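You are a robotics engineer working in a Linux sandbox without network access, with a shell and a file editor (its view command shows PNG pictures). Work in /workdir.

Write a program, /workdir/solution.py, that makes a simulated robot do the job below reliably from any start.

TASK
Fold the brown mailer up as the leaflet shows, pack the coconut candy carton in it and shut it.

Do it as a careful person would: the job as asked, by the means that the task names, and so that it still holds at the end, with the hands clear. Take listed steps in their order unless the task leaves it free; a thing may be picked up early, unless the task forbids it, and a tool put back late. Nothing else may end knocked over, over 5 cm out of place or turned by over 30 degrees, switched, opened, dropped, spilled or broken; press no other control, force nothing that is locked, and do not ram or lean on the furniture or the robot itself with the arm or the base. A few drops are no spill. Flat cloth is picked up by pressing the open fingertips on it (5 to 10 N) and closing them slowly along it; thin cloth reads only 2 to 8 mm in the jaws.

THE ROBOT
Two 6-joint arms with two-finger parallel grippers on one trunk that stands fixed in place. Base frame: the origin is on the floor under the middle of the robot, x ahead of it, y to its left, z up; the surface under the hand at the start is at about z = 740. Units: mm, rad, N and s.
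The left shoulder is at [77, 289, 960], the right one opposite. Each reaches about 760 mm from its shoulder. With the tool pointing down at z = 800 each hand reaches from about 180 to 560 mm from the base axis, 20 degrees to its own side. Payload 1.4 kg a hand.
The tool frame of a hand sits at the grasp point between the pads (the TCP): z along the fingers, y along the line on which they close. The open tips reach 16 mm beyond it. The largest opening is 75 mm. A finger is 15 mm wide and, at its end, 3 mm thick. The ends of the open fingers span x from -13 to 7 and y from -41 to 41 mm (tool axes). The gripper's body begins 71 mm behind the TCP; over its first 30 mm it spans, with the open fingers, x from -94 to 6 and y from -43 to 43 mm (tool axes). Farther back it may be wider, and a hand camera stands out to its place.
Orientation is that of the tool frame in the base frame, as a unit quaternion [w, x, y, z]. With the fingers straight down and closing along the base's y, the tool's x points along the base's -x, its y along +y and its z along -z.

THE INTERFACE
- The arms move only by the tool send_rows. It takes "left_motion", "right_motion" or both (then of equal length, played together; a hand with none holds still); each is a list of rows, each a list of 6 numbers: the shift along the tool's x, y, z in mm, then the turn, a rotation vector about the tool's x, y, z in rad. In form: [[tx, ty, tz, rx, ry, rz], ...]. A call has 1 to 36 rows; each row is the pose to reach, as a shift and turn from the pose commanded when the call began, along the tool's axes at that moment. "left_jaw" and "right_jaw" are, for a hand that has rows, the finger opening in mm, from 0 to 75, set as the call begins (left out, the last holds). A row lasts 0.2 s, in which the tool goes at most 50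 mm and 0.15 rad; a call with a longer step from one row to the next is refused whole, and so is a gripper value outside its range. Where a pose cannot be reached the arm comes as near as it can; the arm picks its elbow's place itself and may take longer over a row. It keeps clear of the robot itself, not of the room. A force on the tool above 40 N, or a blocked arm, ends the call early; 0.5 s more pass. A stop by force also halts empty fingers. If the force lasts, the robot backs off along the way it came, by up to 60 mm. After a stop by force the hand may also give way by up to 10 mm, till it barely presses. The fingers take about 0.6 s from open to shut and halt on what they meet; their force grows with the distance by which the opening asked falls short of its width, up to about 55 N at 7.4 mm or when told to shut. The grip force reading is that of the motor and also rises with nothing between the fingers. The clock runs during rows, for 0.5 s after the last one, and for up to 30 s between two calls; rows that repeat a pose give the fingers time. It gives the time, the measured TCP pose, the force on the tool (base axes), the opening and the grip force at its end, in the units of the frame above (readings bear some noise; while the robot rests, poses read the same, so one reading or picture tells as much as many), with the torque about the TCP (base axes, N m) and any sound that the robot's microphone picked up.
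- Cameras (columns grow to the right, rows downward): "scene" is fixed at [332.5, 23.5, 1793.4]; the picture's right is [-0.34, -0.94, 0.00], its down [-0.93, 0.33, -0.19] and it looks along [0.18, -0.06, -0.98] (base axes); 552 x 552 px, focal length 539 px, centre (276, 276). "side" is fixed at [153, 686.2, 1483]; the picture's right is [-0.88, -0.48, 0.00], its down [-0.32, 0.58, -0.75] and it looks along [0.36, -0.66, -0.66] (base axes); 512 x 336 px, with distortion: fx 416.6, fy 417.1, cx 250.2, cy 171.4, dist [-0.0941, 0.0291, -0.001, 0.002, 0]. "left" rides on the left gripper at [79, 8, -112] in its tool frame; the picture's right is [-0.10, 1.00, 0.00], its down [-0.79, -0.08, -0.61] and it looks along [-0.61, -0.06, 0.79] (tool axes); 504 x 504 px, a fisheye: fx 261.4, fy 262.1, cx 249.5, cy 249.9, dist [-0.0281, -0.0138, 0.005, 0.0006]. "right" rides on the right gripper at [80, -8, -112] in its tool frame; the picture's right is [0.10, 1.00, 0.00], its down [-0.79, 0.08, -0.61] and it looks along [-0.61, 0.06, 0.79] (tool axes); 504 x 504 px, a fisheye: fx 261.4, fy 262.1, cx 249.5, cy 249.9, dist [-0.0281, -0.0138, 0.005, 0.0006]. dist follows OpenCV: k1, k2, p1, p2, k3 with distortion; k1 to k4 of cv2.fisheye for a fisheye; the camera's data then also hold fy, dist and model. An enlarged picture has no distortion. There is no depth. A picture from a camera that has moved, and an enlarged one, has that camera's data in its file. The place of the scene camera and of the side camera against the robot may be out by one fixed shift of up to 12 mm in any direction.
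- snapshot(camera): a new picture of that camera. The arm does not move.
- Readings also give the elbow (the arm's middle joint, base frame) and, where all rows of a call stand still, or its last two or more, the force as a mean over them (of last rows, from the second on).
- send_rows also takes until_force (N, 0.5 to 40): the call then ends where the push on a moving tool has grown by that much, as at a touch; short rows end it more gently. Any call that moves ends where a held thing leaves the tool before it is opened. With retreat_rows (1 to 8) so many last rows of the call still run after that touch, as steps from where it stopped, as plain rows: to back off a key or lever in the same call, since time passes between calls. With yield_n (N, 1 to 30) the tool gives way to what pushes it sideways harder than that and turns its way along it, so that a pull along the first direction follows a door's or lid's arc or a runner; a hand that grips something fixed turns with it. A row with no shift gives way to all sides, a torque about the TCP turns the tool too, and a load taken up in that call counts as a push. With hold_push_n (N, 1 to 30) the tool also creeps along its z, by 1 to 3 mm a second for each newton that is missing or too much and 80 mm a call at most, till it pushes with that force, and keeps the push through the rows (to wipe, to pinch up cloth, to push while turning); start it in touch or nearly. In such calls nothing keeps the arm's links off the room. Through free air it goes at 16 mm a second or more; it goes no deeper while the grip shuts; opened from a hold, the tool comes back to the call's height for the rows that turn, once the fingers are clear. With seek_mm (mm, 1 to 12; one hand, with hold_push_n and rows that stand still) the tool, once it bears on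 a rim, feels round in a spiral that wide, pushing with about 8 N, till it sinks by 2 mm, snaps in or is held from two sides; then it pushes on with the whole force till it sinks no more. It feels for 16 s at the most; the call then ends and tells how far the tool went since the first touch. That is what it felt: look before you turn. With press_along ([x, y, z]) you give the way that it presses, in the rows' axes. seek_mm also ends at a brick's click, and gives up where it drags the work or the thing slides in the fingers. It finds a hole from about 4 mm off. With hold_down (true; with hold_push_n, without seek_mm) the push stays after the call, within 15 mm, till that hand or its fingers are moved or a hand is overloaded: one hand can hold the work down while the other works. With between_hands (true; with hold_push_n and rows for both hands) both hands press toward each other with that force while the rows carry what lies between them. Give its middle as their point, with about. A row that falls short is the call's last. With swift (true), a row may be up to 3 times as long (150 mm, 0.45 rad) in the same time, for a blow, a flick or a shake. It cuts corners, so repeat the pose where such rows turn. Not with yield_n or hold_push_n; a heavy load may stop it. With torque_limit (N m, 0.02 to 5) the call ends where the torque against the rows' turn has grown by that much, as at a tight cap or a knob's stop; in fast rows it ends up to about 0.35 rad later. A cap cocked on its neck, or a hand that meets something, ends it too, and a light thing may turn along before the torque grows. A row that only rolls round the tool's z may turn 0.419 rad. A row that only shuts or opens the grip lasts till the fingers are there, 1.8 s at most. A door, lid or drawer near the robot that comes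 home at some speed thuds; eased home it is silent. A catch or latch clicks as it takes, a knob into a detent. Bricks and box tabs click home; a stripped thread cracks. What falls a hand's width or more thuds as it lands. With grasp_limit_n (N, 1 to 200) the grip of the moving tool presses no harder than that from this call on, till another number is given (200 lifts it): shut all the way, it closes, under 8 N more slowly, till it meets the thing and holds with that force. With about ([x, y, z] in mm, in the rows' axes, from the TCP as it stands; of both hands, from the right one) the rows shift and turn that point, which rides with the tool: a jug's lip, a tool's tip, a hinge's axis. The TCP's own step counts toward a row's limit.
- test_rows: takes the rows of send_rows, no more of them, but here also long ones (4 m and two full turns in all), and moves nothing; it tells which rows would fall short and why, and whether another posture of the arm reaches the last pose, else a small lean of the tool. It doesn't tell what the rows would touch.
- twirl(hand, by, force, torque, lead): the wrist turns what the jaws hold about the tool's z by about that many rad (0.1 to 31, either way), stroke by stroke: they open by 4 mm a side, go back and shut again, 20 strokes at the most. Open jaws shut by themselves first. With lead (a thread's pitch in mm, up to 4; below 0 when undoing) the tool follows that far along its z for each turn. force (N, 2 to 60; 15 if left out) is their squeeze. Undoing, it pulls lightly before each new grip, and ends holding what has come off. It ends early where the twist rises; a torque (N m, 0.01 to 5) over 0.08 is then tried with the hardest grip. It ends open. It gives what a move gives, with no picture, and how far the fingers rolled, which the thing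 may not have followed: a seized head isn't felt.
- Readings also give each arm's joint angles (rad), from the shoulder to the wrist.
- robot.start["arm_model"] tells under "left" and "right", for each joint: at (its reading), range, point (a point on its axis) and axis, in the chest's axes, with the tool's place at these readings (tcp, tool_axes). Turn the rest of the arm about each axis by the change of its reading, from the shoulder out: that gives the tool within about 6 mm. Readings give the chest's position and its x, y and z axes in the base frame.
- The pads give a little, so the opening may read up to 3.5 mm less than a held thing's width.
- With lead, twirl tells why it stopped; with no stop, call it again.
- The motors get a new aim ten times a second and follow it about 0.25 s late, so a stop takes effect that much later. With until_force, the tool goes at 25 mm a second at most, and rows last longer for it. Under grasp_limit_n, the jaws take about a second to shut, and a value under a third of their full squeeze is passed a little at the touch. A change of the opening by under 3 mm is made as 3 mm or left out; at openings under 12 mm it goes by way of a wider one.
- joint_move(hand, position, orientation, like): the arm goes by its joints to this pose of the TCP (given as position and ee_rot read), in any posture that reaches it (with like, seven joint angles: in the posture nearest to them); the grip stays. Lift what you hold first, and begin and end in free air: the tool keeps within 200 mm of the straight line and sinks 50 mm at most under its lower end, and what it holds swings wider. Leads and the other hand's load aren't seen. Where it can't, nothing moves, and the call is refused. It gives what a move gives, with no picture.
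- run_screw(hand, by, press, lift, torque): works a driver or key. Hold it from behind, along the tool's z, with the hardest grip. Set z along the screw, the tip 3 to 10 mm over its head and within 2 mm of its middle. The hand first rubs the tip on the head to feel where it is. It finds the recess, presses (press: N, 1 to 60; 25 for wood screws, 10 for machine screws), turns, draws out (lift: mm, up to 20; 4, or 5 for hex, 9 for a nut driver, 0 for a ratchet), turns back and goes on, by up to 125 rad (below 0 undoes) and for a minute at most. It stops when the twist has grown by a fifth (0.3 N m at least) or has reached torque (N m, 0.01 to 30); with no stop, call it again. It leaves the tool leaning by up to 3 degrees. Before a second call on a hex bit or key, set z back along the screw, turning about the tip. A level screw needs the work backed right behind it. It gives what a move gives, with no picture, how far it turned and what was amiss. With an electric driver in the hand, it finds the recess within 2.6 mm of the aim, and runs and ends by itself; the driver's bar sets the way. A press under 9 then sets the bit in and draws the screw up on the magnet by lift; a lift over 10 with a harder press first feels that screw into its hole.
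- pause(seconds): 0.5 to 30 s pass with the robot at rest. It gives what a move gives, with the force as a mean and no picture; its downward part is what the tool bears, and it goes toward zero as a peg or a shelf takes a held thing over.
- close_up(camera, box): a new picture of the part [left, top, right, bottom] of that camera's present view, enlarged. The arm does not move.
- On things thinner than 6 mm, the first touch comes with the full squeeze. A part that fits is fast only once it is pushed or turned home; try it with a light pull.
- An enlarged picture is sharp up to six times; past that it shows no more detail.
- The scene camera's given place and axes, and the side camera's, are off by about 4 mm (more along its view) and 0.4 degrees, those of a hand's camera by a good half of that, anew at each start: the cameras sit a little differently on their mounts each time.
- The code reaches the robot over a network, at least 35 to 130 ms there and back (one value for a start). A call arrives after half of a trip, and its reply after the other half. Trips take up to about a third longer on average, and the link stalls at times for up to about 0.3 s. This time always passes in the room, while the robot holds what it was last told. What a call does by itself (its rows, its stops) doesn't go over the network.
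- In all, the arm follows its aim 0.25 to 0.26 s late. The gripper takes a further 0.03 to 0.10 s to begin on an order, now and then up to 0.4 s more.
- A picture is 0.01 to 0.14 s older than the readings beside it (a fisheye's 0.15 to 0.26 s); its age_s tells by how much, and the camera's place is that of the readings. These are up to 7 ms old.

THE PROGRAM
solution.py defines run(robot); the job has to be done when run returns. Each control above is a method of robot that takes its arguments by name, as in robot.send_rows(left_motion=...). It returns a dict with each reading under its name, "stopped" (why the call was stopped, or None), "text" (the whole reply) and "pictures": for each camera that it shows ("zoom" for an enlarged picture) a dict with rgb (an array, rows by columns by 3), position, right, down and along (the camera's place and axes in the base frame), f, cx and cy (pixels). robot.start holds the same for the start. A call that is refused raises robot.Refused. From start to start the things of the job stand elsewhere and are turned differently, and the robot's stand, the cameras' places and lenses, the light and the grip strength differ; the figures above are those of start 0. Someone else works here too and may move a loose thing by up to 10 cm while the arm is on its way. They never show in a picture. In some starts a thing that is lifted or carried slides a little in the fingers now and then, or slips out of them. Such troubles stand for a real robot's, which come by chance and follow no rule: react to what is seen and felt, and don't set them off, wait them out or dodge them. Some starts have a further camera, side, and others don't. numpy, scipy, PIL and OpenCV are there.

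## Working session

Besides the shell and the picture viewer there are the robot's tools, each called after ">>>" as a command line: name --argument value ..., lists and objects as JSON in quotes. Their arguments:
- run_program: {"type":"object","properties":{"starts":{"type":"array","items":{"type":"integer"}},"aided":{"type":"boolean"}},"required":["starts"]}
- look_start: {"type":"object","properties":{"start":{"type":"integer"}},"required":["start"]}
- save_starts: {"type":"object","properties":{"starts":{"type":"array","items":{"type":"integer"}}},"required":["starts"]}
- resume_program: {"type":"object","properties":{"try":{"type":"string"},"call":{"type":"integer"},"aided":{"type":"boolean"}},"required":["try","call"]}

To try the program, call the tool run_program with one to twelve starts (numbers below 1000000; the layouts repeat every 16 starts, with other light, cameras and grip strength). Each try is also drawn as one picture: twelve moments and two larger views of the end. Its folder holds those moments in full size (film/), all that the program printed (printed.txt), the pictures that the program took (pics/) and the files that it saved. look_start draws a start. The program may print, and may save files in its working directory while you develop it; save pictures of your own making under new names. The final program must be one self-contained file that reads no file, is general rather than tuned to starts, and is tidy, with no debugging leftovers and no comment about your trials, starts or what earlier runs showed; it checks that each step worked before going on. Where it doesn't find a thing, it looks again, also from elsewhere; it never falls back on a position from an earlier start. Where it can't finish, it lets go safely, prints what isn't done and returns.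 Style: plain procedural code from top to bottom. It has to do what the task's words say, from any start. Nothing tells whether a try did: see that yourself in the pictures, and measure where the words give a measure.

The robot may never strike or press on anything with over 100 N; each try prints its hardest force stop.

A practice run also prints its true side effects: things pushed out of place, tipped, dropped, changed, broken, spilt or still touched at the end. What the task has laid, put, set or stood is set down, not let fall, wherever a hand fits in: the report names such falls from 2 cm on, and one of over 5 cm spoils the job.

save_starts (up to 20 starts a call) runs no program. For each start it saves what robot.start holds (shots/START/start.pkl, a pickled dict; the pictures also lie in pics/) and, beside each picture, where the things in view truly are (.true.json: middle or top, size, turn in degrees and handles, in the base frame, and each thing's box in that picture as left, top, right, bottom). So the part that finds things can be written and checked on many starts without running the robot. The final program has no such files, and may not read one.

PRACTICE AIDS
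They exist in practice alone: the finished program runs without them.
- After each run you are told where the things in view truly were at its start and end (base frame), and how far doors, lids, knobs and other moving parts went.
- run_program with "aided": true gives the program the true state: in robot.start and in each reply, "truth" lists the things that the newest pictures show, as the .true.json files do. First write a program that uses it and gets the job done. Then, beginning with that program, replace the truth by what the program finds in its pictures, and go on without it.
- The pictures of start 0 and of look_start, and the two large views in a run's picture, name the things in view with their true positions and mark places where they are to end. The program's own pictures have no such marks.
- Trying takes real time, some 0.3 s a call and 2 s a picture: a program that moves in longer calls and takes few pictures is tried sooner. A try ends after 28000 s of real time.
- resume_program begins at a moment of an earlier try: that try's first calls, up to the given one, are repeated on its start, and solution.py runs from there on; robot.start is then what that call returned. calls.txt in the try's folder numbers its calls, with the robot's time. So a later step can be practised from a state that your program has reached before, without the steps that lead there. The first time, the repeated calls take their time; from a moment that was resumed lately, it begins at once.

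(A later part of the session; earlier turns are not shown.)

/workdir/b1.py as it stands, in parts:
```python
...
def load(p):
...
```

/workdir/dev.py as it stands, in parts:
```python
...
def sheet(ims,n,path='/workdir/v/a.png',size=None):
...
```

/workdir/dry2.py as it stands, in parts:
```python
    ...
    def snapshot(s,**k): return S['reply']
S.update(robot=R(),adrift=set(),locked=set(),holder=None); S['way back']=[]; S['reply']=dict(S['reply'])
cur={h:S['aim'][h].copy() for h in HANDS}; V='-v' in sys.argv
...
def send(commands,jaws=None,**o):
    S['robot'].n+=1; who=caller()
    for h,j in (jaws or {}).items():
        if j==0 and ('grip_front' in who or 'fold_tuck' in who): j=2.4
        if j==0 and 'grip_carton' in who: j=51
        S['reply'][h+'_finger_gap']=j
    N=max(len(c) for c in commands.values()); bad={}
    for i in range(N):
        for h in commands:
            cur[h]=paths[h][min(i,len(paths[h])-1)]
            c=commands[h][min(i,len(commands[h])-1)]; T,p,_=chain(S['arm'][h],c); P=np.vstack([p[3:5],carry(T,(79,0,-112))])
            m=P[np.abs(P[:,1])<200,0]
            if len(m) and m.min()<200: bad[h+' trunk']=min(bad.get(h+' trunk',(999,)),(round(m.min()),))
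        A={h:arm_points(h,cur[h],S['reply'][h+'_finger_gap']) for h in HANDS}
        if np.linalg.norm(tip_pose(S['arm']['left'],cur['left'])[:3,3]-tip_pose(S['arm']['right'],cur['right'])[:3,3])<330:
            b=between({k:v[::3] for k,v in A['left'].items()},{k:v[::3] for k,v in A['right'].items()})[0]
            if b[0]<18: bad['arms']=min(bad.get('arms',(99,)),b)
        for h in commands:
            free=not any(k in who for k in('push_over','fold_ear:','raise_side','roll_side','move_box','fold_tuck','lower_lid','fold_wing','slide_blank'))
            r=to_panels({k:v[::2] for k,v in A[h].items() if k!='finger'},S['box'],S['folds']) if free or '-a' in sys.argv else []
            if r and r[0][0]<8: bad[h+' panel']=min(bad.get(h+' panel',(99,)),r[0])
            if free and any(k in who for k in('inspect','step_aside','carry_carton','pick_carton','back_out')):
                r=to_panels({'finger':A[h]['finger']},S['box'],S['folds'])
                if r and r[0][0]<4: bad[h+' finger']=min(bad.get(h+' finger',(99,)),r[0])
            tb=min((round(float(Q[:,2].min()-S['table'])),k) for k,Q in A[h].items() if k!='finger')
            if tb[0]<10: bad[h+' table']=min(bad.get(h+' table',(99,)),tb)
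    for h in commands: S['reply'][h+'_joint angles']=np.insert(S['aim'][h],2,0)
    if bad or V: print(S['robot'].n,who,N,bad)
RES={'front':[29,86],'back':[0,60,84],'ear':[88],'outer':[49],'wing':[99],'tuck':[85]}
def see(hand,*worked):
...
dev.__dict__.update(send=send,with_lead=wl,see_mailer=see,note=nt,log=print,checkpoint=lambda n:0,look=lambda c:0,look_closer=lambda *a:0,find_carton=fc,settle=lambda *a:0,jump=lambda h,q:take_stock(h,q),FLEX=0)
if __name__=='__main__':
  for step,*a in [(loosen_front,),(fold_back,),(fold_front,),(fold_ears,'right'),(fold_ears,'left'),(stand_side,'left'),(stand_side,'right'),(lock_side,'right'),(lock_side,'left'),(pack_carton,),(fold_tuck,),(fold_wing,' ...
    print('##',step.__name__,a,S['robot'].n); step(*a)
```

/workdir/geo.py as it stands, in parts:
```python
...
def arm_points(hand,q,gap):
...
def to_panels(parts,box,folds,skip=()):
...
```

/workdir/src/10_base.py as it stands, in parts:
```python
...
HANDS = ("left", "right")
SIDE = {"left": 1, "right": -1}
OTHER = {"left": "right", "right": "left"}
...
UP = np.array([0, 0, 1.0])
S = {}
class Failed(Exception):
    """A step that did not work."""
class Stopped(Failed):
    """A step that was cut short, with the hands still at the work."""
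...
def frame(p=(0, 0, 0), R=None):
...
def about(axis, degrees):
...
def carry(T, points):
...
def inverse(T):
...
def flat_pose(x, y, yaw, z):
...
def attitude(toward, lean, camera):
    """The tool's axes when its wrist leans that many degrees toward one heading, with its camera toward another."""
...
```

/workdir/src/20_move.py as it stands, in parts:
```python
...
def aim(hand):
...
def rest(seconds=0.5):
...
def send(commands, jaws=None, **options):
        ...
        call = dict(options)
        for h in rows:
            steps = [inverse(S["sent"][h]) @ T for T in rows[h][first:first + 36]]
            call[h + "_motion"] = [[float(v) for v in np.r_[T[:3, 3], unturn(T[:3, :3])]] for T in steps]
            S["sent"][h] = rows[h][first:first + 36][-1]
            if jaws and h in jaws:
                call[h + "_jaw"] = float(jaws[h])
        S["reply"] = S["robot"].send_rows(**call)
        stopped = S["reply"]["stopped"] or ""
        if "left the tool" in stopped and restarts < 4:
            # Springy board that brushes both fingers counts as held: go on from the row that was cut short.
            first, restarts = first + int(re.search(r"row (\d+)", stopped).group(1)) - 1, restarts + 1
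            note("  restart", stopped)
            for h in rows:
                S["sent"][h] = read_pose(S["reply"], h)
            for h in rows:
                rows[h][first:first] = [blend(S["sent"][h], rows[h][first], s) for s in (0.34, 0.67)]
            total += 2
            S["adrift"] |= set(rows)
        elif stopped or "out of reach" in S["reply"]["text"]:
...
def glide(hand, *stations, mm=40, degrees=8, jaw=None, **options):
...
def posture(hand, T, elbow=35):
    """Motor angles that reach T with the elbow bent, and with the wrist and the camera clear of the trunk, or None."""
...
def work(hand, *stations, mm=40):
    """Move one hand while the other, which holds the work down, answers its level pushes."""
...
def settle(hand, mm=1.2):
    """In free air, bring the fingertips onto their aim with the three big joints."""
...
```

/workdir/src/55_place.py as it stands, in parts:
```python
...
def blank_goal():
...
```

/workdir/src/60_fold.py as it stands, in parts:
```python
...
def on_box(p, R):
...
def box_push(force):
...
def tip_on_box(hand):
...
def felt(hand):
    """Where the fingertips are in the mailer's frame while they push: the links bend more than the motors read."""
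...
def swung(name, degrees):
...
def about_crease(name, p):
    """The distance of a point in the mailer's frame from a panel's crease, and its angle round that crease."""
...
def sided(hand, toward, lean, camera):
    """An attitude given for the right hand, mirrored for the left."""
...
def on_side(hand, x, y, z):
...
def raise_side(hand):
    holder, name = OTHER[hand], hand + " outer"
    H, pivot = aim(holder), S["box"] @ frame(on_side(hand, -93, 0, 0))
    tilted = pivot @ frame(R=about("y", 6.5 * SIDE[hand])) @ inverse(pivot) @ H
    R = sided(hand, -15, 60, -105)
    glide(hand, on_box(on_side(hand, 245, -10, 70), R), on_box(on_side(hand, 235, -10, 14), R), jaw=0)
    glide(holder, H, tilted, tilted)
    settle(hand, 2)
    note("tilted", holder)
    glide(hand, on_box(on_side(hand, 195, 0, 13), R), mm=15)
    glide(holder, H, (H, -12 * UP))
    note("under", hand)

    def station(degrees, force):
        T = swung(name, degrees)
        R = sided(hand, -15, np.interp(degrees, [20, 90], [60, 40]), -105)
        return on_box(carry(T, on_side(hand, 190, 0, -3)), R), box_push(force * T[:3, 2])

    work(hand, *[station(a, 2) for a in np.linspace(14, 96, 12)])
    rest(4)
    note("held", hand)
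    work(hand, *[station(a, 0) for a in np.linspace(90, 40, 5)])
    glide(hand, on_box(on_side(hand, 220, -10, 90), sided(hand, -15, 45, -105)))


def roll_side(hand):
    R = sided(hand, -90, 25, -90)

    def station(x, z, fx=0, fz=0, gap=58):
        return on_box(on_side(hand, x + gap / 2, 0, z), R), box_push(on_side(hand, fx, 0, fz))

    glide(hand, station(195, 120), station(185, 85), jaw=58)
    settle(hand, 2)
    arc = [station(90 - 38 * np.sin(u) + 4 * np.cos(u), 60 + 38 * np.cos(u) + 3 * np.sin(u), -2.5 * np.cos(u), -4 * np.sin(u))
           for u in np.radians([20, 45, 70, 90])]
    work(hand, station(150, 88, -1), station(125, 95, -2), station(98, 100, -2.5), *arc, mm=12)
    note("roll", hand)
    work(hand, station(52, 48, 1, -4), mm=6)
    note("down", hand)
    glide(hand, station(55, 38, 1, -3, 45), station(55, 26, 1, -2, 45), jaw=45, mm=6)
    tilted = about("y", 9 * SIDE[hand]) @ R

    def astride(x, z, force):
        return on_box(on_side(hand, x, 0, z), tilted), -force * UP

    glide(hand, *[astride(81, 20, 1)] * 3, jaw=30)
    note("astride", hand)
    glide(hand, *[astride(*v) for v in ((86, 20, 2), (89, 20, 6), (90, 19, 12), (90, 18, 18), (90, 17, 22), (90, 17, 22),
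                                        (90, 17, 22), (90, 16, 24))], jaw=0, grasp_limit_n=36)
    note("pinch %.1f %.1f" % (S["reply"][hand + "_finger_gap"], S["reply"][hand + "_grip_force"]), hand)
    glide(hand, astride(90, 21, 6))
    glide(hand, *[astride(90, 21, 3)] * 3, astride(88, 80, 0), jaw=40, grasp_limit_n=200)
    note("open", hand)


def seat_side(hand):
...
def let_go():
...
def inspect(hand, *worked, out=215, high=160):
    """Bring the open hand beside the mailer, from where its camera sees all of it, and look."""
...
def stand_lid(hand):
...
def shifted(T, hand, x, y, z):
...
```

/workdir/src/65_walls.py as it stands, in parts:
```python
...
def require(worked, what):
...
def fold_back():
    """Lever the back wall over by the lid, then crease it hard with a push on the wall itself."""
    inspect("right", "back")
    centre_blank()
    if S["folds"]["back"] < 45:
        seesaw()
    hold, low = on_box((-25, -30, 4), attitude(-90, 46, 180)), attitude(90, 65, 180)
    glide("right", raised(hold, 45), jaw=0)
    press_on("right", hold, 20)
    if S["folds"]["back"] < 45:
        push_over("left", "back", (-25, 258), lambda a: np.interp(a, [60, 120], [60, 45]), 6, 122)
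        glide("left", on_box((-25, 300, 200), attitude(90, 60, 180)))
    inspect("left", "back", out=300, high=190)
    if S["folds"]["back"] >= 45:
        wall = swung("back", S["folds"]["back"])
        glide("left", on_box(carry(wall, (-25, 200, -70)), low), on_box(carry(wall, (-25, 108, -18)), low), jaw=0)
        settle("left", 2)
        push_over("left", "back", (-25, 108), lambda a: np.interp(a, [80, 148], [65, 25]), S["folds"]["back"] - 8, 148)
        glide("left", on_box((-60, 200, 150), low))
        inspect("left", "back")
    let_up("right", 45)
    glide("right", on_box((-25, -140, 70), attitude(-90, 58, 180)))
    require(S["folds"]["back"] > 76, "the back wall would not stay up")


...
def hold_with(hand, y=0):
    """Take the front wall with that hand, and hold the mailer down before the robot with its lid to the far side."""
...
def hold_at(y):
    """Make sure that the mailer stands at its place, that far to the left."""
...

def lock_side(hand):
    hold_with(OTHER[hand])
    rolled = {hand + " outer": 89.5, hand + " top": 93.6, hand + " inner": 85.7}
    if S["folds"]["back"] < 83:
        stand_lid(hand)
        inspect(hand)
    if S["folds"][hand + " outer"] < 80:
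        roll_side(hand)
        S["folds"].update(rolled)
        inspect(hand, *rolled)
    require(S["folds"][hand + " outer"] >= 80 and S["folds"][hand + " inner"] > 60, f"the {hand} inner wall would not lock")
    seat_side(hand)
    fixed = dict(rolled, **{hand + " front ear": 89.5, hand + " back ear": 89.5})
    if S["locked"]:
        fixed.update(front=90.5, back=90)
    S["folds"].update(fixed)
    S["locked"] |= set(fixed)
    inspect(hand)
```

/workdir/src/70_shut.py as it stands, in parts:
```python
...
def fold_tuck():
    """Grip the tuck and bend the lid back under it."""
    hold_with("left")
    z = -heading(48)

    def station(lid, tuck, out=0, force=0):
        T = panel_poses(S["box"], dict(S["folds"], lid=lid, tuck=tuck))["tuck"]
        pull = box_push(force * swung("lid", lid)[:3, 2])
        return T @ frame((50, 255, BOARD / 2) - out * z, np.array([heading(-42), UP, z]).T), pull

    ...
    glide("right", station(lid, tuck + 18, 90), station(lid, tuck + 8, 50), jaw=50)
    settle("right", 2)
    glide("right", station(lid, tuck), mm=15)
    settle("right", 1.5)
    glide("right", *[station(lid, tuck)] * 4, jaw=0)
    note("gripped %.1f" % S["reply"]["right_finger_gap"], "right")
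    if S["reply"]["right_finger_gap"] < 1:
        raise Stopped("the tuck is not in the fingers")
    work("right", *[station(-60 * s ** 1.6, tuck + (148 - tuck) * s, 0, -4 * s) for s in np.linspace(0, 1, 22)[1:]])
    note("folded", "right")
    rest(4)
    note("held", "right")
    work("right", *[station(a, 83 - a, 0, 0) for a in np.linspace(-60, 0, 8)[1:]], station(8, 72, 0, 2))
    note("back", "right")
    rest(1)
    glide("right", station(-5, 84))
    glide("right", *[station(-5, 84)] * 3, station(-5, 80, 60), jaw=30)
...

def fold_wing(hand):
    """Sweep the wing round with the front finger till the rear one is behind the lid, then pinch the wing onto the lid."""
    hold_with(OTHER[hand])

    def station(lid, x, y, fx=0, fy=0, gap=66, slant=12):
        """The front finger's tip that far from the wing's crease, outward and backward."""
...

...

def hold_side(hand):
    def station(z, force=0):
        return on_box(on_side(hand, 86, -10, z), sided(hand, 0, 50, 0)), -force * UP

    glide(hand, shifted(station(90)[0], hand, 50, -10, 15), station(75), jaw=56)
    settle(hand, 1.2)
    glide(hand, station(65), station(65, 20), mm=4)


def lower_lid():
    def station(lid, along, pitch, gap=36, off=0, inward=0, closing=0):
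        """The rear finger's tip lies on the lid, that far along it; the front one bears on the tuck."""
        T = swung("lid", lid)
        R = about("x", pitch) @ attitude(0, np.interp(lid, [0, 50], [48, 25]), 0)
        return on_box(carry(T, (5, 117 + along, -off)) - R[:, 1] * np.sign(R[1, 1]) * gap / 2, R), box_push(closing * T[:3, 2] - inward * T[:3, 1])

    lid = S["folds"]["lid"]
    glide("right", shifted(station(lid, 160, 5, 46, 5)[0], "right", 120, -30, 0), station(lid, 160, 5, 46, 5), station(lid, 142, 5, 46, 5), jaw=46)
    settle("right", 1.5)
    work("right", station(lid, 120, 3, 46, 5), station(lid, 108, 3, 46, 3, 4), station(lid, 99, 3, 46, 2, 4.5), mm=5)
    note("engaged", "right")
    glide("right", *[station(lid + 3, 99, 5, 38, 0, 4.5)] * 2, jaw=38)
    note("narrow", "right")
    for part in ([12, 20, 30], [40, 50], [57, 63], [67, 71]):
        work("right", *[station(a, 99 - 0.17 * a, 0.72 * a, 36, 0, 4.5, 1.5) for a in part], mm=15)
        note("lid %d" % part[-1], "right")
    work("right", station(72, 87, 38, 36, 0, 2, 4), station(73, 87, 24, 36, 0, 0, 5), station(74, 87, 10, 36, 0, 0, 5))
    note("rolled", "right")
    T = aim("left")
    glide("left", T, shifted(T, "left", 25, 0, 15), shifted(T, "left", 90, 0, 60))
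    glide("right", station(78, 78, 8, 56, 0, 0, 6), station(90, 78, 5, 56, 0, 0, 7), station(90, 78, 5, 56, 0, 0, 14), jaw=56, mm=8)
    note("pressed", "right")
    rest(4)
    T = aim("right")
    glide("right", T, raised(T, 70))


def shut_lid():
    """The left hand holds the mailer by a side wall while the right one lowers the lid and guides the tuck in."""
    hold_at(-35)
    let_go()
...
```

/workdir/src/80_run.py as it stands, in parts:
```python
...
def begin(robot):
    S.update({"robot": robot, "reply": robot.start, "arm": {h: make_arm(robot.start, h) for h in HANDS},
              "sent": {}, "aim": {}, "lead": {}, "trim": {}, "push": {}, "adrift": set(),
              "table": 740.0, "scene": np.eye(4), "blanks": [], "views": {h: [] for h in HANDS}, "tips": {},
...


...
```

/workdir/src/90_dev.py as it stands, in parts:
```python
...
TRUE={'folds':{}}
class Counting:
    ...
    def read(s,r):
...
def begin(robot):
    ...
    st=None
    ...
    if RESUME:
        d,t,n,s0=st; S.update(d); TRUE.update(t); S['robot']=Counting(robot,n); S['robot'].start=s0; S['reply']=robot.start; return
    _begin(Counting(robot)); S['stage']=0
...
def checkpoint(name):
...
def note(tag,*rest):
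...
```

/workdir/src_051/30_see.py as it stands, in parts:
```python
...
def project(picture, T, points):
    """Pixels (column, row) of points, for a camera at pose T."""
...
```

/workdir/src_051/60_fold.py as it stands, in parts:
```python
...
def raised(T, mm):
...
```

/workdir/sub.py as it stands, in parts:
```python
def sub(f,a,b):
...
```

```bash
cd /workdir && sed -n '/## 15/,/## 16/p' runs/057_start109/log.txt | cut -c1-150;  sed -n '/## 15/,/## 16/p' runs/057_start110/log.txt | cut -c1-150; for s in 102 107 109; do echo "=== $s"; grep -B7 -A4 -m1 "RETRY" runs/057_start$s/log.txt | cut -c1-170; done; python - <<'E'
import pickle
d=pickle.load(open('/workdir/runs/057_start109/s12.pkl','rb'))[0]['reply']; print([k for k in d]); print(d['text'][-300:])
E
```

```text
## 15 fold_tuck ()
grip 2.2 l -46,-60,27.7 F4,5,-1  
look605 0.30 [err 0.8 0.7 0.7 lid -1/-1] r 215,-70,159.7 F1,5,0  444,-1,742 -91 tilt 1
gripped 2.2 r 50,57,198.6 F2,-8,0 tuck=4 443,-1,742 -91
folded r 52,135,110.7 F-0,-4,6 back=86 lid=-56 tuck=146 
held r 52,135,109.7 F-2,-4,5  443,-1,742 -90
back r 48,20,174.1 F-1,4,-0 back=91 lid=2 tuck=76 443,0,742 -90
look622 0.29 [err 0.4 0.7 1.4 lid -7/-8 tuck 85/85] r 215,-69,159.3 F-2,-5,-1 lid=-8 tuck=85 443,0,742 -91
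== s15 call 622 t 954
## 16 fold_wing ('right',)
## 15 fold_tuck ()
grip 2.3 l -44,-58,31.0 F2,4,-0  432,-1,742 -90
look587 0.30 [err -0.3 -1.4 -0.3 lid -2/-1] r 215,-71,161.5 F1,-4,-1  435,3,741 -90
gripped 2.1 r 49,61,197.3 F3,-8,1 tuck=2 435,3,742 -90
folded r 52,137,117.8 F0,-2,7 back=86 lid=-54 tuck=144 435,3,741 -90
held r 52,137,117.0 F-1,-4,7 tuck=145 
back r 49,21,175.6 F0,4,0 back=91 lid=6 tuck=73 435,3,742 -90
look606 0.31 [err -0.2 -1.1 -0.1 lid -5/-6 tuck 89/84] r 218,-68,158.0 F-1,-4,-2 lid=-6 tuck=84 435,3,741 -90
== s15 call 606 t 945
## 16 fold_wing ('right',)
=== 102
look416 0.33 [err 0.5 -1.2 0.2 back 70/69 Louter 53/48 Rfe 78/75 Rbe 82/83 Router 0/1] r 216,-73,158.4 F-0,2,0  
behind r 117,-33,19.8 F-0,5,-2  
pushed 36 162.1 r 57,-42,22.4 F-0,4,-0 Rfe=160 
held r 57,-44,22.0 F-1,5,-1 Rfe=161 429,2,742 -90
look428 0.34 [err 0.3 -0.4 -0.2 back 71/69 Louter 52/48 Rfe 95/96] r 217,-70,159.7 F1,4,2 Rfe=96 
tilted l -56,-57,33.9 F2,5,-2  431,10,750 -89 tilt 5

RETRY Stopped a move ended early: stopped in row 4 (left hand): the force on the tool passed its limit at 40 N (the readings are from after the stop); the commanded pose 
look446 0.31 [err 0.5 -0.7 -0.1 back 72/70 lid -4/-0] l -298,-73,189.7 F2,-4,-1 Louter=48 front=86 432,7,741 -89
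look450 0.34 [err 0.7 -1.0 -0.1 front 81/86 back 72/70 Rbe 88/83] r 299,-74,187.9 F-2,-4,-2  
grip 2.4 l -45,-60,30.0 F-2,-5,1 back=70 front=88 429,3,743 -89 tilt 1
look465 0.34 [err 0.4 -0.9 0.2 back 72/71] r 213,-72,160.7 F1,5,1 front=90 429,2,742 -90
=== 107
## 6 fold_back ()
look213 0.33 [err -1.0 0.2 0.0 back -1/-0] r -77,-214,158.5 F2,-1,-0  447,-1,742 1
  short left 0.1 3.1 [-26.  53.  72.  85.  38. -36.]
seesaw r -27,-103,0.8 F1,2,6 front=20 447,-6,762 1 tilt 20
pushed 119.5 1.0 l -29,-34,175.2 F-6,4,-1 front=26 back=109 lid=10 tuck=3 447,-6,741 1
pushed 121.4 0.5 l -27,-40,172.2 F-7,5,0 back=111 
held 121.9 l -27,-42,171.3 F-7,4,-1 back=112 lid=9 
RETRY Stopped the left hand cannot reach [412. 302. 943.]
look248 0.05 [err -0.3 0.8 0.5 back -3/59 lid 22/1] l -63,303,189.8 F-4,-1,-1 back=59 lid=1 tuck=2 
look251 0.35 [err -0.5 0.3 0.5 ] l -63,302,189.8 F-4,-1,-2  
look255 0.33 [err -0.6 0.3 0.5 back 62/59] r -81,-298,190.8 F-3,2,-1  
look259 0.32 [err -0.6 0.5 0.5 back 62/59] r -78,-212,161.7 F4,-2,0  
=== 109
== s9 call 396 t 637
## 10 stand_side ('left',)
look400 0.32 [err -0.6 -0.6 -0.0 back 69/68 Lfe 91/89 Lbe 85/83 Louter 1/0] l -217,-73,158.8 F1,-2,-1  
tilted r 49,-57,32.6 F-3,4,-2 lid=-1 front=90 448,-12,742 -91
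under l -195,-0,12.6 F-3,6,-5  452,2,742 -90
held l -80,-3,98.8 F-2,-4,-1  452,2,741 -90
look413 0.33 [err 0.1 -1.2 0.1 back 68/68 Louter 1/1] l -216,-70,161.2 F-2,4,0  
RETRY Failed the left side wall would not come up
look417 0.32 [err -0.7 -1.0 0.1 back 69/68 Lfe 91/89 Lbe 85/83 Louter 1/1] l -217,-72,160.3 F3,-4,-2  
tilted r 55,-59,35.5 F-2,4,-0 Router=4 452,-6,749 -91 tilt 4
under l -195,3,13.4 F-3,4,-4 Router=1 Linner=4 Louter=8 Ltop=4 452,-4,742 -91
held l -83,1,100.7 F-2,-5,1 Linner=6 Louter=88 Ltop=6 Lbe=89 452,-4,741 -91
['stopped', 'text', 'time', 'left_position', 'left_ee_rot', 'left_wrist_force', 'left_mean force', 'left_wrist_torque', 'left_finger_gap', 'left_grip_force', 'left_joint angles', 'left_elbow', 'right_position', 'right_ee_rot', 'right_wrist_force', 'right_mean force', 'right_wrist_torque', 'right_finger_gap', 'right_grip_force', 'right_joint angles', 'right_elbow', 'chest position', 'chest axes', 'truth', 'pictures']
2]
right_wrist_torque: [0.11, -0.04, 0.03]
right_finger_gap: 74.9
right_grip_force: 0.2
right_joint angles: [-0.038, -0.061, 0.0, 2.257, 0.483, 0.874, -0.754]
right_elbow: [64.1, -299.9, 1224.0]
chest position: [-0.2, 0.0, 960.0]
chest axes: [[1.0, 0.0, 0.0002], [0.0, 1.0, 0.0], [-0.0002, 0.0, 1.0]]
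```

```bash
cd /workdir && python - <<'E'
from dev import *
ims=[]
for f in ('057_start102/look699','057_start102/look735','057_start109/look696'):
    d=pickle.load(open('runs/%s.pkl'%f,'rb')); p=d['pics']['right']
    u,v=project(p,p['pose'],carry(d['est'][0],(-86,-10,65))); u,v=int(u),int(v)
    ims.append(cv2.resize(p['rgb'][max(0,v-60):v+60,max(0,u-60):u+60],(400,400),interpolation=cv2.INTER_CUBIC))
sheet(ims,3)
for r in ('102','109','110'):
    d=pickle.load(open('runs/057_start%s/held.pkl'%r,'rb'))[0]; S.update(d); print(r,tip_on_box('left'),felt('left'),S['reply']['left_wrist_force'])
E
```

```text
102 [-93.9 -17.5  56.5] [-93.9 -17.5  64.9] [0.1, -0.6, 20.3]
109 [-90.9 -21.1  57. ] [-90.9 -21.1  65.4] [-1.9, -0.1, 19.3]
110 [-94.5 -17.5  56.4] [-94.5 -17.5  64.8] [-1.2, -0.1, 19.6]
```

View /workdir/v/a.png

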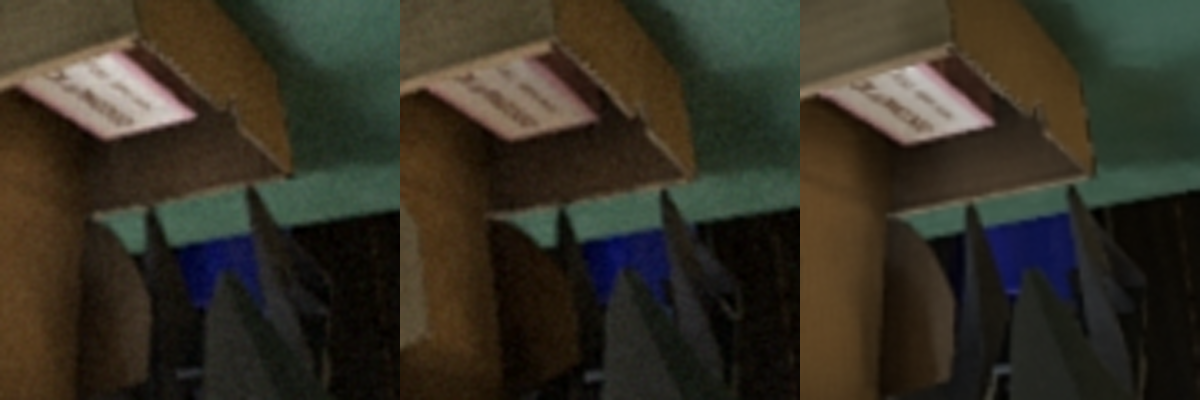

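```bash
cd /workdir && sed -n '/## 16/,/## 18/p' runs/057_start109/log.txt | cut -c1-150;  sed -n '/## 16/,/## 18/p' runs/057_start110/log.txt | cut -c1-130 | grep -v "^look\|^=="; grep -h "^==" runs/057_start110/log.txt | tr '\n' ';'; grep -h "^== s14" runs/057_start*/log.txt; grep -n "HEARD" runs/057_start*/log.txt | cut -c1-100; cat geo.py | head -40
```

```text
## 16 fold_wing ('right',)
half r 83,62,113.6 F1,-4,0 Rwing=100 lid=-10 front=91 443,1,741 -91
round r 52,87,119.8 F2,-7,2 Rwing=144 back=89 lid=-21 443,2,741 -90
narrow r 47,71,122.4 F1,5,-2 Rwing=159 lid=-11 
pinched 11.5 21.1 r 46,60,122.0 F4,5,1 Rwing=172 lid=0 tuck=68 443,3,741 -90
look636 0.32 [err -0.2 0.6 0.8 lid -10/-9 Rwing 102/100] r 215,-74,158.5 F2,4,0 Rwing=100 lid=-9 
== s16 call 636 t 974
## 17 fold_wing ('left',)
look641 0.32 [err -0.4 -0.7 0.5 lid -10/-9 tuck 75/69] l -217,-68,157.7 F-0,5,-0  
grip 2.6 r 44,-59,29.6 F-2,5,0 front=90 443,3,742 -90
look656 0.33 [err 0.6 -4.0 0.7 lid -13/-9 tuck 75/69 Rwing 92/100] l -215,-71,159.2 F-2,-5,-1  443,-4,741 -90
half l -83,61,117.5 F-0,-4,2 lid=-12 Lwing=99 444,-5,741 -90
round l -55,89,118.6 F-4,-7,2 lid=-22 Lwing=138 
narrow l -53,72,119.9 F-2,5,-1 lid=-10 Lwing=151 
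pinched 10.9 23.9 l -51,65,119.2 F-5,6,1 lid=0 Lwing=172 445,-6,741 -91
look670 0.32 [err 0.2 -0.5 1.0 lid -9/-8 Lwing 103/99 Rwing 93/100] l -217,-70,162.9 F-1,3,2 lid=-8 Lwing=99 
== s17 call 670 t 1014
## 18 shut_lid ()
## 16 fold_wing ('right',)
half r 84,62,114.4 F1,-3,1 Rwing=97 lid=-9 437,5,742 -89
round r 54,87,115.9 F4,-7,1 back=89 Rwing=140 lid=-18 437,5,741 -89
narrow r 48,71,116.3 F1,6,-1 Rwing=153 lid=-8 438,6,741 -89
pinched 12.2 22.3 r 47,65,114.7 F4,4,0 Rwing=172 lid=0 439,6,741 -88
## 17 fold_wing ('left',)
grip 2.3 r 44,-59,28.7 F-2,3,-0  438,6,742 -89
half l -82,57,115.6 F-0,-4,1 lid=-6 Lwing=100 438,2,742 -90
round l -52,89,118.5 F-3,-6,1 lid=-18 Lwing=142 438,2,741 -90
narrow l -50,71,120.2 F-2,5,-2 lid=-7 Lwing=152 438,1,741 -91
pinched 11.7 23.7 l -49,64,119.7 F-5,6,0 lid=1 Lwing=172 
## 18 shut_lid ()
== s1 call 45 t 75;== s2 call 87 t 161;== s3 call 138 t 261;== s4 call 205 t 359;== s5 call 245 t 426;== s6 call 293 t 499;== s7 call 324 t 544;== s8 call 363 t 605;== s9 call 404 t 665;== s10 call 422 t 693;== s11 call 461 t 744;== s12 call 493 t 794;== s13 call 535 t 850;== s14 call 572 t 897;== s15 call 606 t 945;== s16 call 620 t 966;== s17 call 652 t 1006;== held call 679 t 1033;== held call 715 t 1082;== s18 call 737 t 1119;== s14 call 593 t 844
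== s14 call 590 t 908
== s14 call 572 t 897
runs/057_start102/log.txt:126:   HEARD 500 ['heard: click, click']
runs/057_start102/log.txt:140:   HEARD 543 ['heard: click, click']
runs/057_start109/log.txt:122:   HEARD 496 ['heard: click, click']
runs/057_start109/log.txt:139:   HEARD 550 ['heard: click, click']
runs/057_start110/log.txt:122:   HEARD 477 ['heard: click, click']
runs/057_start110/log.txt:136:   HEARD 519 ['heard: click, click']
from dev import *
from scipy.spatial import cKDTree
def _box(lo,hi,st=6):
    g=[np.linspace(a,b,max(2,int((b-a)/st)+2)) for a,b in zip(lo,hi)]
    P=np.stack(np.meshgrid(*g,indexing='ij'),-1).reshape(-1,3)
    return P[((P==lo)|(P==hi)).any(1)]
def _cyl(a,b,r,st=8):
    a,b=np.array(a,float),np.array(b,float);d=b-a;L=np.linalg.norm(d);d/=L;u=np.cross(d,[.3,.5,.8]);u/=np.linalg.norm(u);v=np.cross(d,u)
    return np.array([a+d*s+r*(u*np.cos(t)+v*np.sin(t)) for s in np.linspace(0,L,int(L/st)+2) for t in np.linspace(0,2*np.pi,int(6.3*r/st)+1)[:-1]])
_H={}
def hand_points(hand,gap):
    k=(hand,round(gap))
    if k in _H: return _H[k]
    F=[]
    for h in list(range(0,30,3))+list(range(30,76,5)):
        lo=np.interp(h,[0,20,40,50,66,75],[-6,-24,-42,-52,-94,-94]); th=np.interp(h,[0,25,65,75],[3,7,21,21])
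        for x in np.linspace(lo,6,int((6-lo)/5)+2):
            for s in (-1,1): F+=[(x,s*gap/2,-h),(x,s*min(gap/2+th,max(43,gap/2+min(th,8))),-h)]
    parts={'finger':np.array(F),'body':np.r_[_box((-94,-43,-117),(6,43,-75)),_cyl((-44,0,-117),(-44,0,-205),36)],
      'cam':np.r_[_box((68,8*SIDE[hand]-12,-142),(94,8*SIDE[hand]+12,-116)),_cyl((-10,0,-170),(79,8*SIDE[hand],-132),7)]}
    _H[k]=parts; return parts
def arm_points(hand,q,gap):
    A=S['arm'][hand];T=tip_pose(A,q);_,p,a=chain(A,q)
    out={k:carry(T,v) for k,v in hand_points(hand,gap).items()}
    out['wrist']=np.r_[_cyl(p[4]-a[4]*35,p[4]+a[4]*45,32),_cyl(p[3]-a[3]*38,p[3]+a[3]*38,34),_cyl(p[3],p[4],28)]
    out['fore']=_cyl(p[2],p[3],34,14)
    return out
def poly_dist(P,poly):
    a=poly;b=np.roll(poly,-1,0);d=b-a
    t=np.clip(((P[:,None]-a)*d).sum(-1)/((d*d).sum(-1)+1e-9),0,1);D=np.linalg.norm(P[:,None]-a-t[...,None]*d,axis=-1).min(1)
    y=P[:,1:2];x=P[:,0:1];c=((a[:,1]>y)!=(b[:,1]>y))&(x<a[:,0]+(y-a[:,1])*d[:,0]/(d[:,1]+1e-12))
    return np.where(c.sum(1)%2,0,D)
def to_panels(parts,box,folds,skip=()):
    out=[]
    for n,T in panel_poses(box,folds).items():
        if n in skip: continue
        for k,P in parts.items():
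            L=carry(inverse(T),P);dz=abs(L[:,2]-1.5);m=dz<40
            if m.any(): out.append((round(float((np.hypot(poly_dist(L[m,:2],PANELS[n][3]),dz[m])-1.5).min())),k,n))
    return sorted(out)
```

```bash
cd /workdir && python - <<'E'
from sub import sub
s=open('src/70_shut.py').read()
a=s.index('    work("right", *[station(-60 * s ** 1.6'); b=s.index('def fold_wing')
s=s[:a]+'''    work("right", *[station(-40 * s ** 1.6, tuck + (114 - tuck) * s, 0, -3.5 * s) for s in np.linspace(0, 1, 18)[1:]])
    note("folded", "right")
    rest(3)
    note("held", "right")
    work("right", *[station(a, 68 - a) for a in np.linspace(-40, 0, 6)[1:]], station(8, 60, 0, 2))
    note("back", "right")
    rest(1)
    glide("right", station(-5, 67))
    glide("right", *[station(-5, 67)] * 3, station(-5, 64, 60), jaw=30)
    inspect("right", "tuck")
    require(S["folds"]["tuck"] > 52, "the tuck would not stay folded")


'''+s[b:]
s=s.replace('"""Grip the tuck and bend the lid back under it."""','"""Grip the tuck and bend the lid back under it; no further than needed, since its spring will keep the lid shut."""')
a=s.index('def hold_side')
s=s[:a]+'''def hold_side(hand):
    def station(z, force=0):
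        return on_box(on_side(hand, 87, -10, z), sided(hand, 0, 60, 0)), -force * UP

    glide(hand, shifted(station(95)[0], hand, 50, -10, 15), station(76), jaw=56)
    settle(hand, 1.2)
    glide(hand, station(66), station(66, 18), mm=4)


def at_lid(lid, along, gap, off=0, inward=0, closing=0, pitch=None):
    """The right hand's rear finger lies on the lid, that far along it; the front one can bear on the tuck."""
    T = swung("lid", lid)
    R = about("x", pitch or max(4, 0.72 * lid)) @ attitude(0, np.interp(lid, [0, 50], [48, 25]), 0)
    p = carry(T, (5, 117 + along, -off)) - R[:, 1] * np.sign(R[1, 1]) * gap / 2
    return on_box(p, R), box_push(closing * T[:3, 2] - inward * T[:3, 1])


def lower_lid():
    """Bring the lid down with the tuck pressed inward, till the tuck is behind the front wall."""
    lid = S["folds"]["lid"]
    along = 99 - 0.17 * max(lid, 0)
    glide("right", shifted(at_lid(lid, 160, 46, 5)[0], "right", 120, -30, 0), at_lid(lid, 160, 46, 5), at_lid(lid, 142, 46, 5), jaw=46)
    settle("right", 1.5)
    work("right", at_lid(lid, 120, 46, 5), at_lid(lid, 108, 46, 3, 4), at_lid(lid, along, 46, 2, 4.5), mm=5)
    note("engaged", "right")
    glide("right", *[at_lid(lid + 3, along, 38, 0, 4.5)] * 2, jaw=38)
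    for part in ([12, 20, 30, 40, 50], [57, 63, 67, 71]):
        work("right", *[at_lid(max(a, lid + 3), 99 - 0.17 * a, 36, 0, 4.5, 1.5) for a in part], mm=15)
        note("lid %d" % part[-1], "right")
        if about_crease("lid", felt("right"))[1] < part[-1] - 5:
            raise Stopped("the lid is caught on its way down")
    work("right", at_lid(72, 87, 36, 0, 2, 4, 38), at_lid(73, 87, 36, 0, 0, 5, 24), at_lid(74, 87, 36, 0, 0, 5, 10))
    note("rolled", "right")


def shut_lid():
    """The left hand holds the mailer by a side wall while the right one lowers the lid; then the lid is pressed home."""
    if S["folds"]["lid"] < 62:
        hold_at(-35)
        let_go()
        inspect("left", "tuck")
        hold_side("left")
        inspect("right")
        checkpoint("held")
        lower_lid()
        T = aim("left")
        glide("left", T, shifted(T, "left", 25, 0, 15), shifted(T, "left", 90, 0, 60))
    else:
        glide("right", at_lid(62, 78, 56, 40, pitch=8), jaw=56)
    glide("right", *[at_lid(lid, 78, 56, 0, 0, force, 6) for lid, force in ((78, 6), (90, 7), (90, 14))], jaw=56, mm=8)
    note("pressed", "right")
    rest(6)
    T = aim("right")
    glide("right", T, raised(T, 70))
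    seen = []
    for hand in HANDS[::-1]:
        S["folds"].update(lid=88, tuck=91)
        inspect(hand, "lid", "tuck")
        seen.append(S["folds"]["lid"])
    S["folds"]["lid"] = min(seen)
    require(min(seen) > 86, "the lid would not stay shut")
'''
open('src/70_shut.py','w').write(s)

sub('60_fold.py','''    tilted = pivot @ frame(R=about("y", 6.5 * SIDE[hand])) @ inverse(pivot) @ H
''','''    tilted = raised(pivot @ frame(R=about("y", 6.5 * SIDE[hand])) @ inverse(pivot) @ H, 4)
''')
sub('60_fold.py','''    glide(holder, H, (H, -12 * UP))
''','''    glide(holder, H, H, (H, -12 * UP), mm=3, degrees=2)
''')
sub('65_walls.py','''glide("left", on_box((-25, 300, 200), attitude(90, 60, 180)))''','''glide("left", on_box((-50, 290, 195), attitude(100, 50, 175)))''')
# locks: by feel and by ear
sub('20_move.py','''        stopped = S["reply"]["stopped"] or ""
''','''        stopped = S["reply"]["stopped"] or ""
        S["clicks"] += len(re.findall("click", S["reply"]["text"].partition("heard:")[2].split("\\n")[0]))
''')
sub('80_run.py','''"adrift": set(),''','''"adrift": set(), "clicks": 0,''')
sub('90_dev.py','''S.update(d); TRUE.update(t);''','''S.update(d); S.setdefault('clicks',0); TRUE.update(t);''')
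sub('60_fold.py','''    note("pinch %.1f %.1f" % (S["reply"][hand + "_finger_gap"], S["reply"][hand + "_grip_force"]), hand)
''','''    note("pinch %.1f %.1f" % (S["reply"][hand + "_finger_gap"], S["reply"][hand + "_grip_force"]), hand)
    caught = 8 < S["reply"][hand + "_finger_gap"] < 13.5
''')
sub('60_fold.py','''    note("open", hand)
''','''    note("open", hand)
    return caught
''')
sub('60_fold.py','''def roll_side(hand):
''','''def roll_side(hand):
    """Roll the inner wall over and pinch both walls together. Tells whether they lay as close as the slots hold them."""
''')
s=open('src/65_walls.py').read()
a=s.index('def lock_side')
s=s[:a]+'''def lock_side(hand):
    """Roll the inner wall into the mailer and press its tabs into the slots, where they click."""
    hold_with(OTHER[hand])
    rolled = {hand + " outer": 89.5, hand + " top": 93.6, hand + " inner": 85.7}
    if S["folds"]["back"] < 83:
        stand_lid(hand)
        inspect(hand)
    S["clicks"] = 0
    caught = roll_side(hand)
    S["folds"].update(rolled)
    inspect(hand, hand + " outer")
    if not caught or S["folds"][hand + " outer"] < 80:
        inspect(hand, *rolled)
        raise Failed(f"the {hand} inner wall would not roll in")
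    S["folds"].update(rolled)
    for _ in range(3):
        seat_side(hand)
        if S["clicks"]:
            break
    fixed = dict(rolled, **{hand + " front ear": 89.5, hand + " back ear": 89.5})
    if S["locked"]:
        fixed.update(front=90.5, back=90)
    S["folds"].update(fixed)
    inspect(hand, hand + " outer")
    require(S["folds"][hand + " outer"] >= 80, f"the {hand} inner wall would not lock")
    S["folds"].update(fixed)
    S["locked"] |= set(fixed)
'''
open('src/65_walls.py','w').write(s)
s=open('dry2.py').read()
s=s.replace("S.update(robot=R(),","S.update(robot=R(),clicks=0,").replace("        if j==0 and 'grip_carton' in who: j=51","        if j==0 and 'grip_carton' in who: j=51\n        if j==0 and 'roll_side' in who: j=11").replace("'tuck':[85]","'tuck':[66]")
s=s.replace("if __name__=='__main__':\n","if __name__=='__main__':\n  if '-far' in sys.argv: S['edge']=365; S['box']=blank_goal()\n")
open('dry2.py','w').write(s)
E
python dry2.py -far 2>&1 | grep -v "roll_side\|seat_side\|left inner"; python dry2.py | sed -n '/fold_back/,/fold_front/p'
cat > t7.py <<'E'
from dry2 import *
S['box']=flat_pose(440,-35,-90,S['table']); F=dict(S['folds'],back=90,front=90,tuck=116); F.update({'left wing':99,'right wing':99})
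for lean in (50,56,60,64):
    T=on_box(on_side('left',87,-10,66),sided('left',0,lean,0)); q=posture('left',T); A=arm_points('left',q,56)
    print(lean,np.degrees(q).round(),[min(r for r in to_panels(A,S['box'],dict(F,lid=a)) if r[2] in('lid','tuck','left wing'))[0] for a in range(-10,80,10)],round(A['cam'][:,2].min()-740))
E
python t7.py
```

```text
## loosen_front [] 0
## fold_back [] 17
Traceback (most recent call last):
  File "/workdir/dry2.py", line 68, in <module>
    print('##',step.__name__,a,S['robot'].n); step(*a)
                                              ~~~~^^^^
  File "/workdir/src/65_walls.py", line 55, in fold_back
    seesaw()
    ~~~~~~^^
  File "/workdir/src/65_walls.py", line 40, in seesaw
    glide("left", on_box((-25, 330, 120), low), on_box((-25, 310, 70), low), on_box((-25, 310, 22), low), jaw=0)
    ~~~~~^^^^^^^^^^^^^^^^^^^^^^^^^^^^^^^^^^^^^^^^^^^^^^^^^^^^^^^^^^^^^^^^^^^^^^^^^^^^^^^^^^^^^^^^^^^^^^^^^^^^^^^
  File "/workdir/src/20_move.py", line 133, in glide
    send({hand: with_lead(hand, *course(hand, stations, mm, degrees))}, None if jaw is None else {hand: jaw}, **options)
                                 ~~~~~~^^^^^^^^^^^^^^^^^^^^^^^^^^^^^
  File "/workdir/src/20_move.py", line 123, in course
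    raise Stopped(f"the {hand} hand cannot reach {blend(A, B, k / n)[:3, 3].round()}")
dev.Stopped: the left hand cannot reach [425. 330. 863.]
## fold_back [] 17
25 press_on:27<fold_back:58 2 {'right panel': (4, 'body', 'front')}
26 press_on:29<fold_back:58 6 {'right panel': (-1, 'body', 'front')}
38 let_up:34<fold_back:70 7 {'right panel': (-1, 'body', 'front')}
## fold_front [] 39
50 [ 22.  34. 107.  16.  46. -58.] [9, 5, 3, 1, 4, 3, 2, 1, 0] 71
56 [ 20.  34. 110.   9.  40. -57.] [13, 9, 7, 5, 4, 4, 3, 2, 0] 56
60 [ 18.  35. 112.   5.  36. -56.] [14, 10, 8, 5, 5, 4, 3, 2, 1] 45
64 [ 17.  36. 114.  -1.  32. -54.] [15, 11, 8, 6, 5, 4, 3, 2, 1] 35
```

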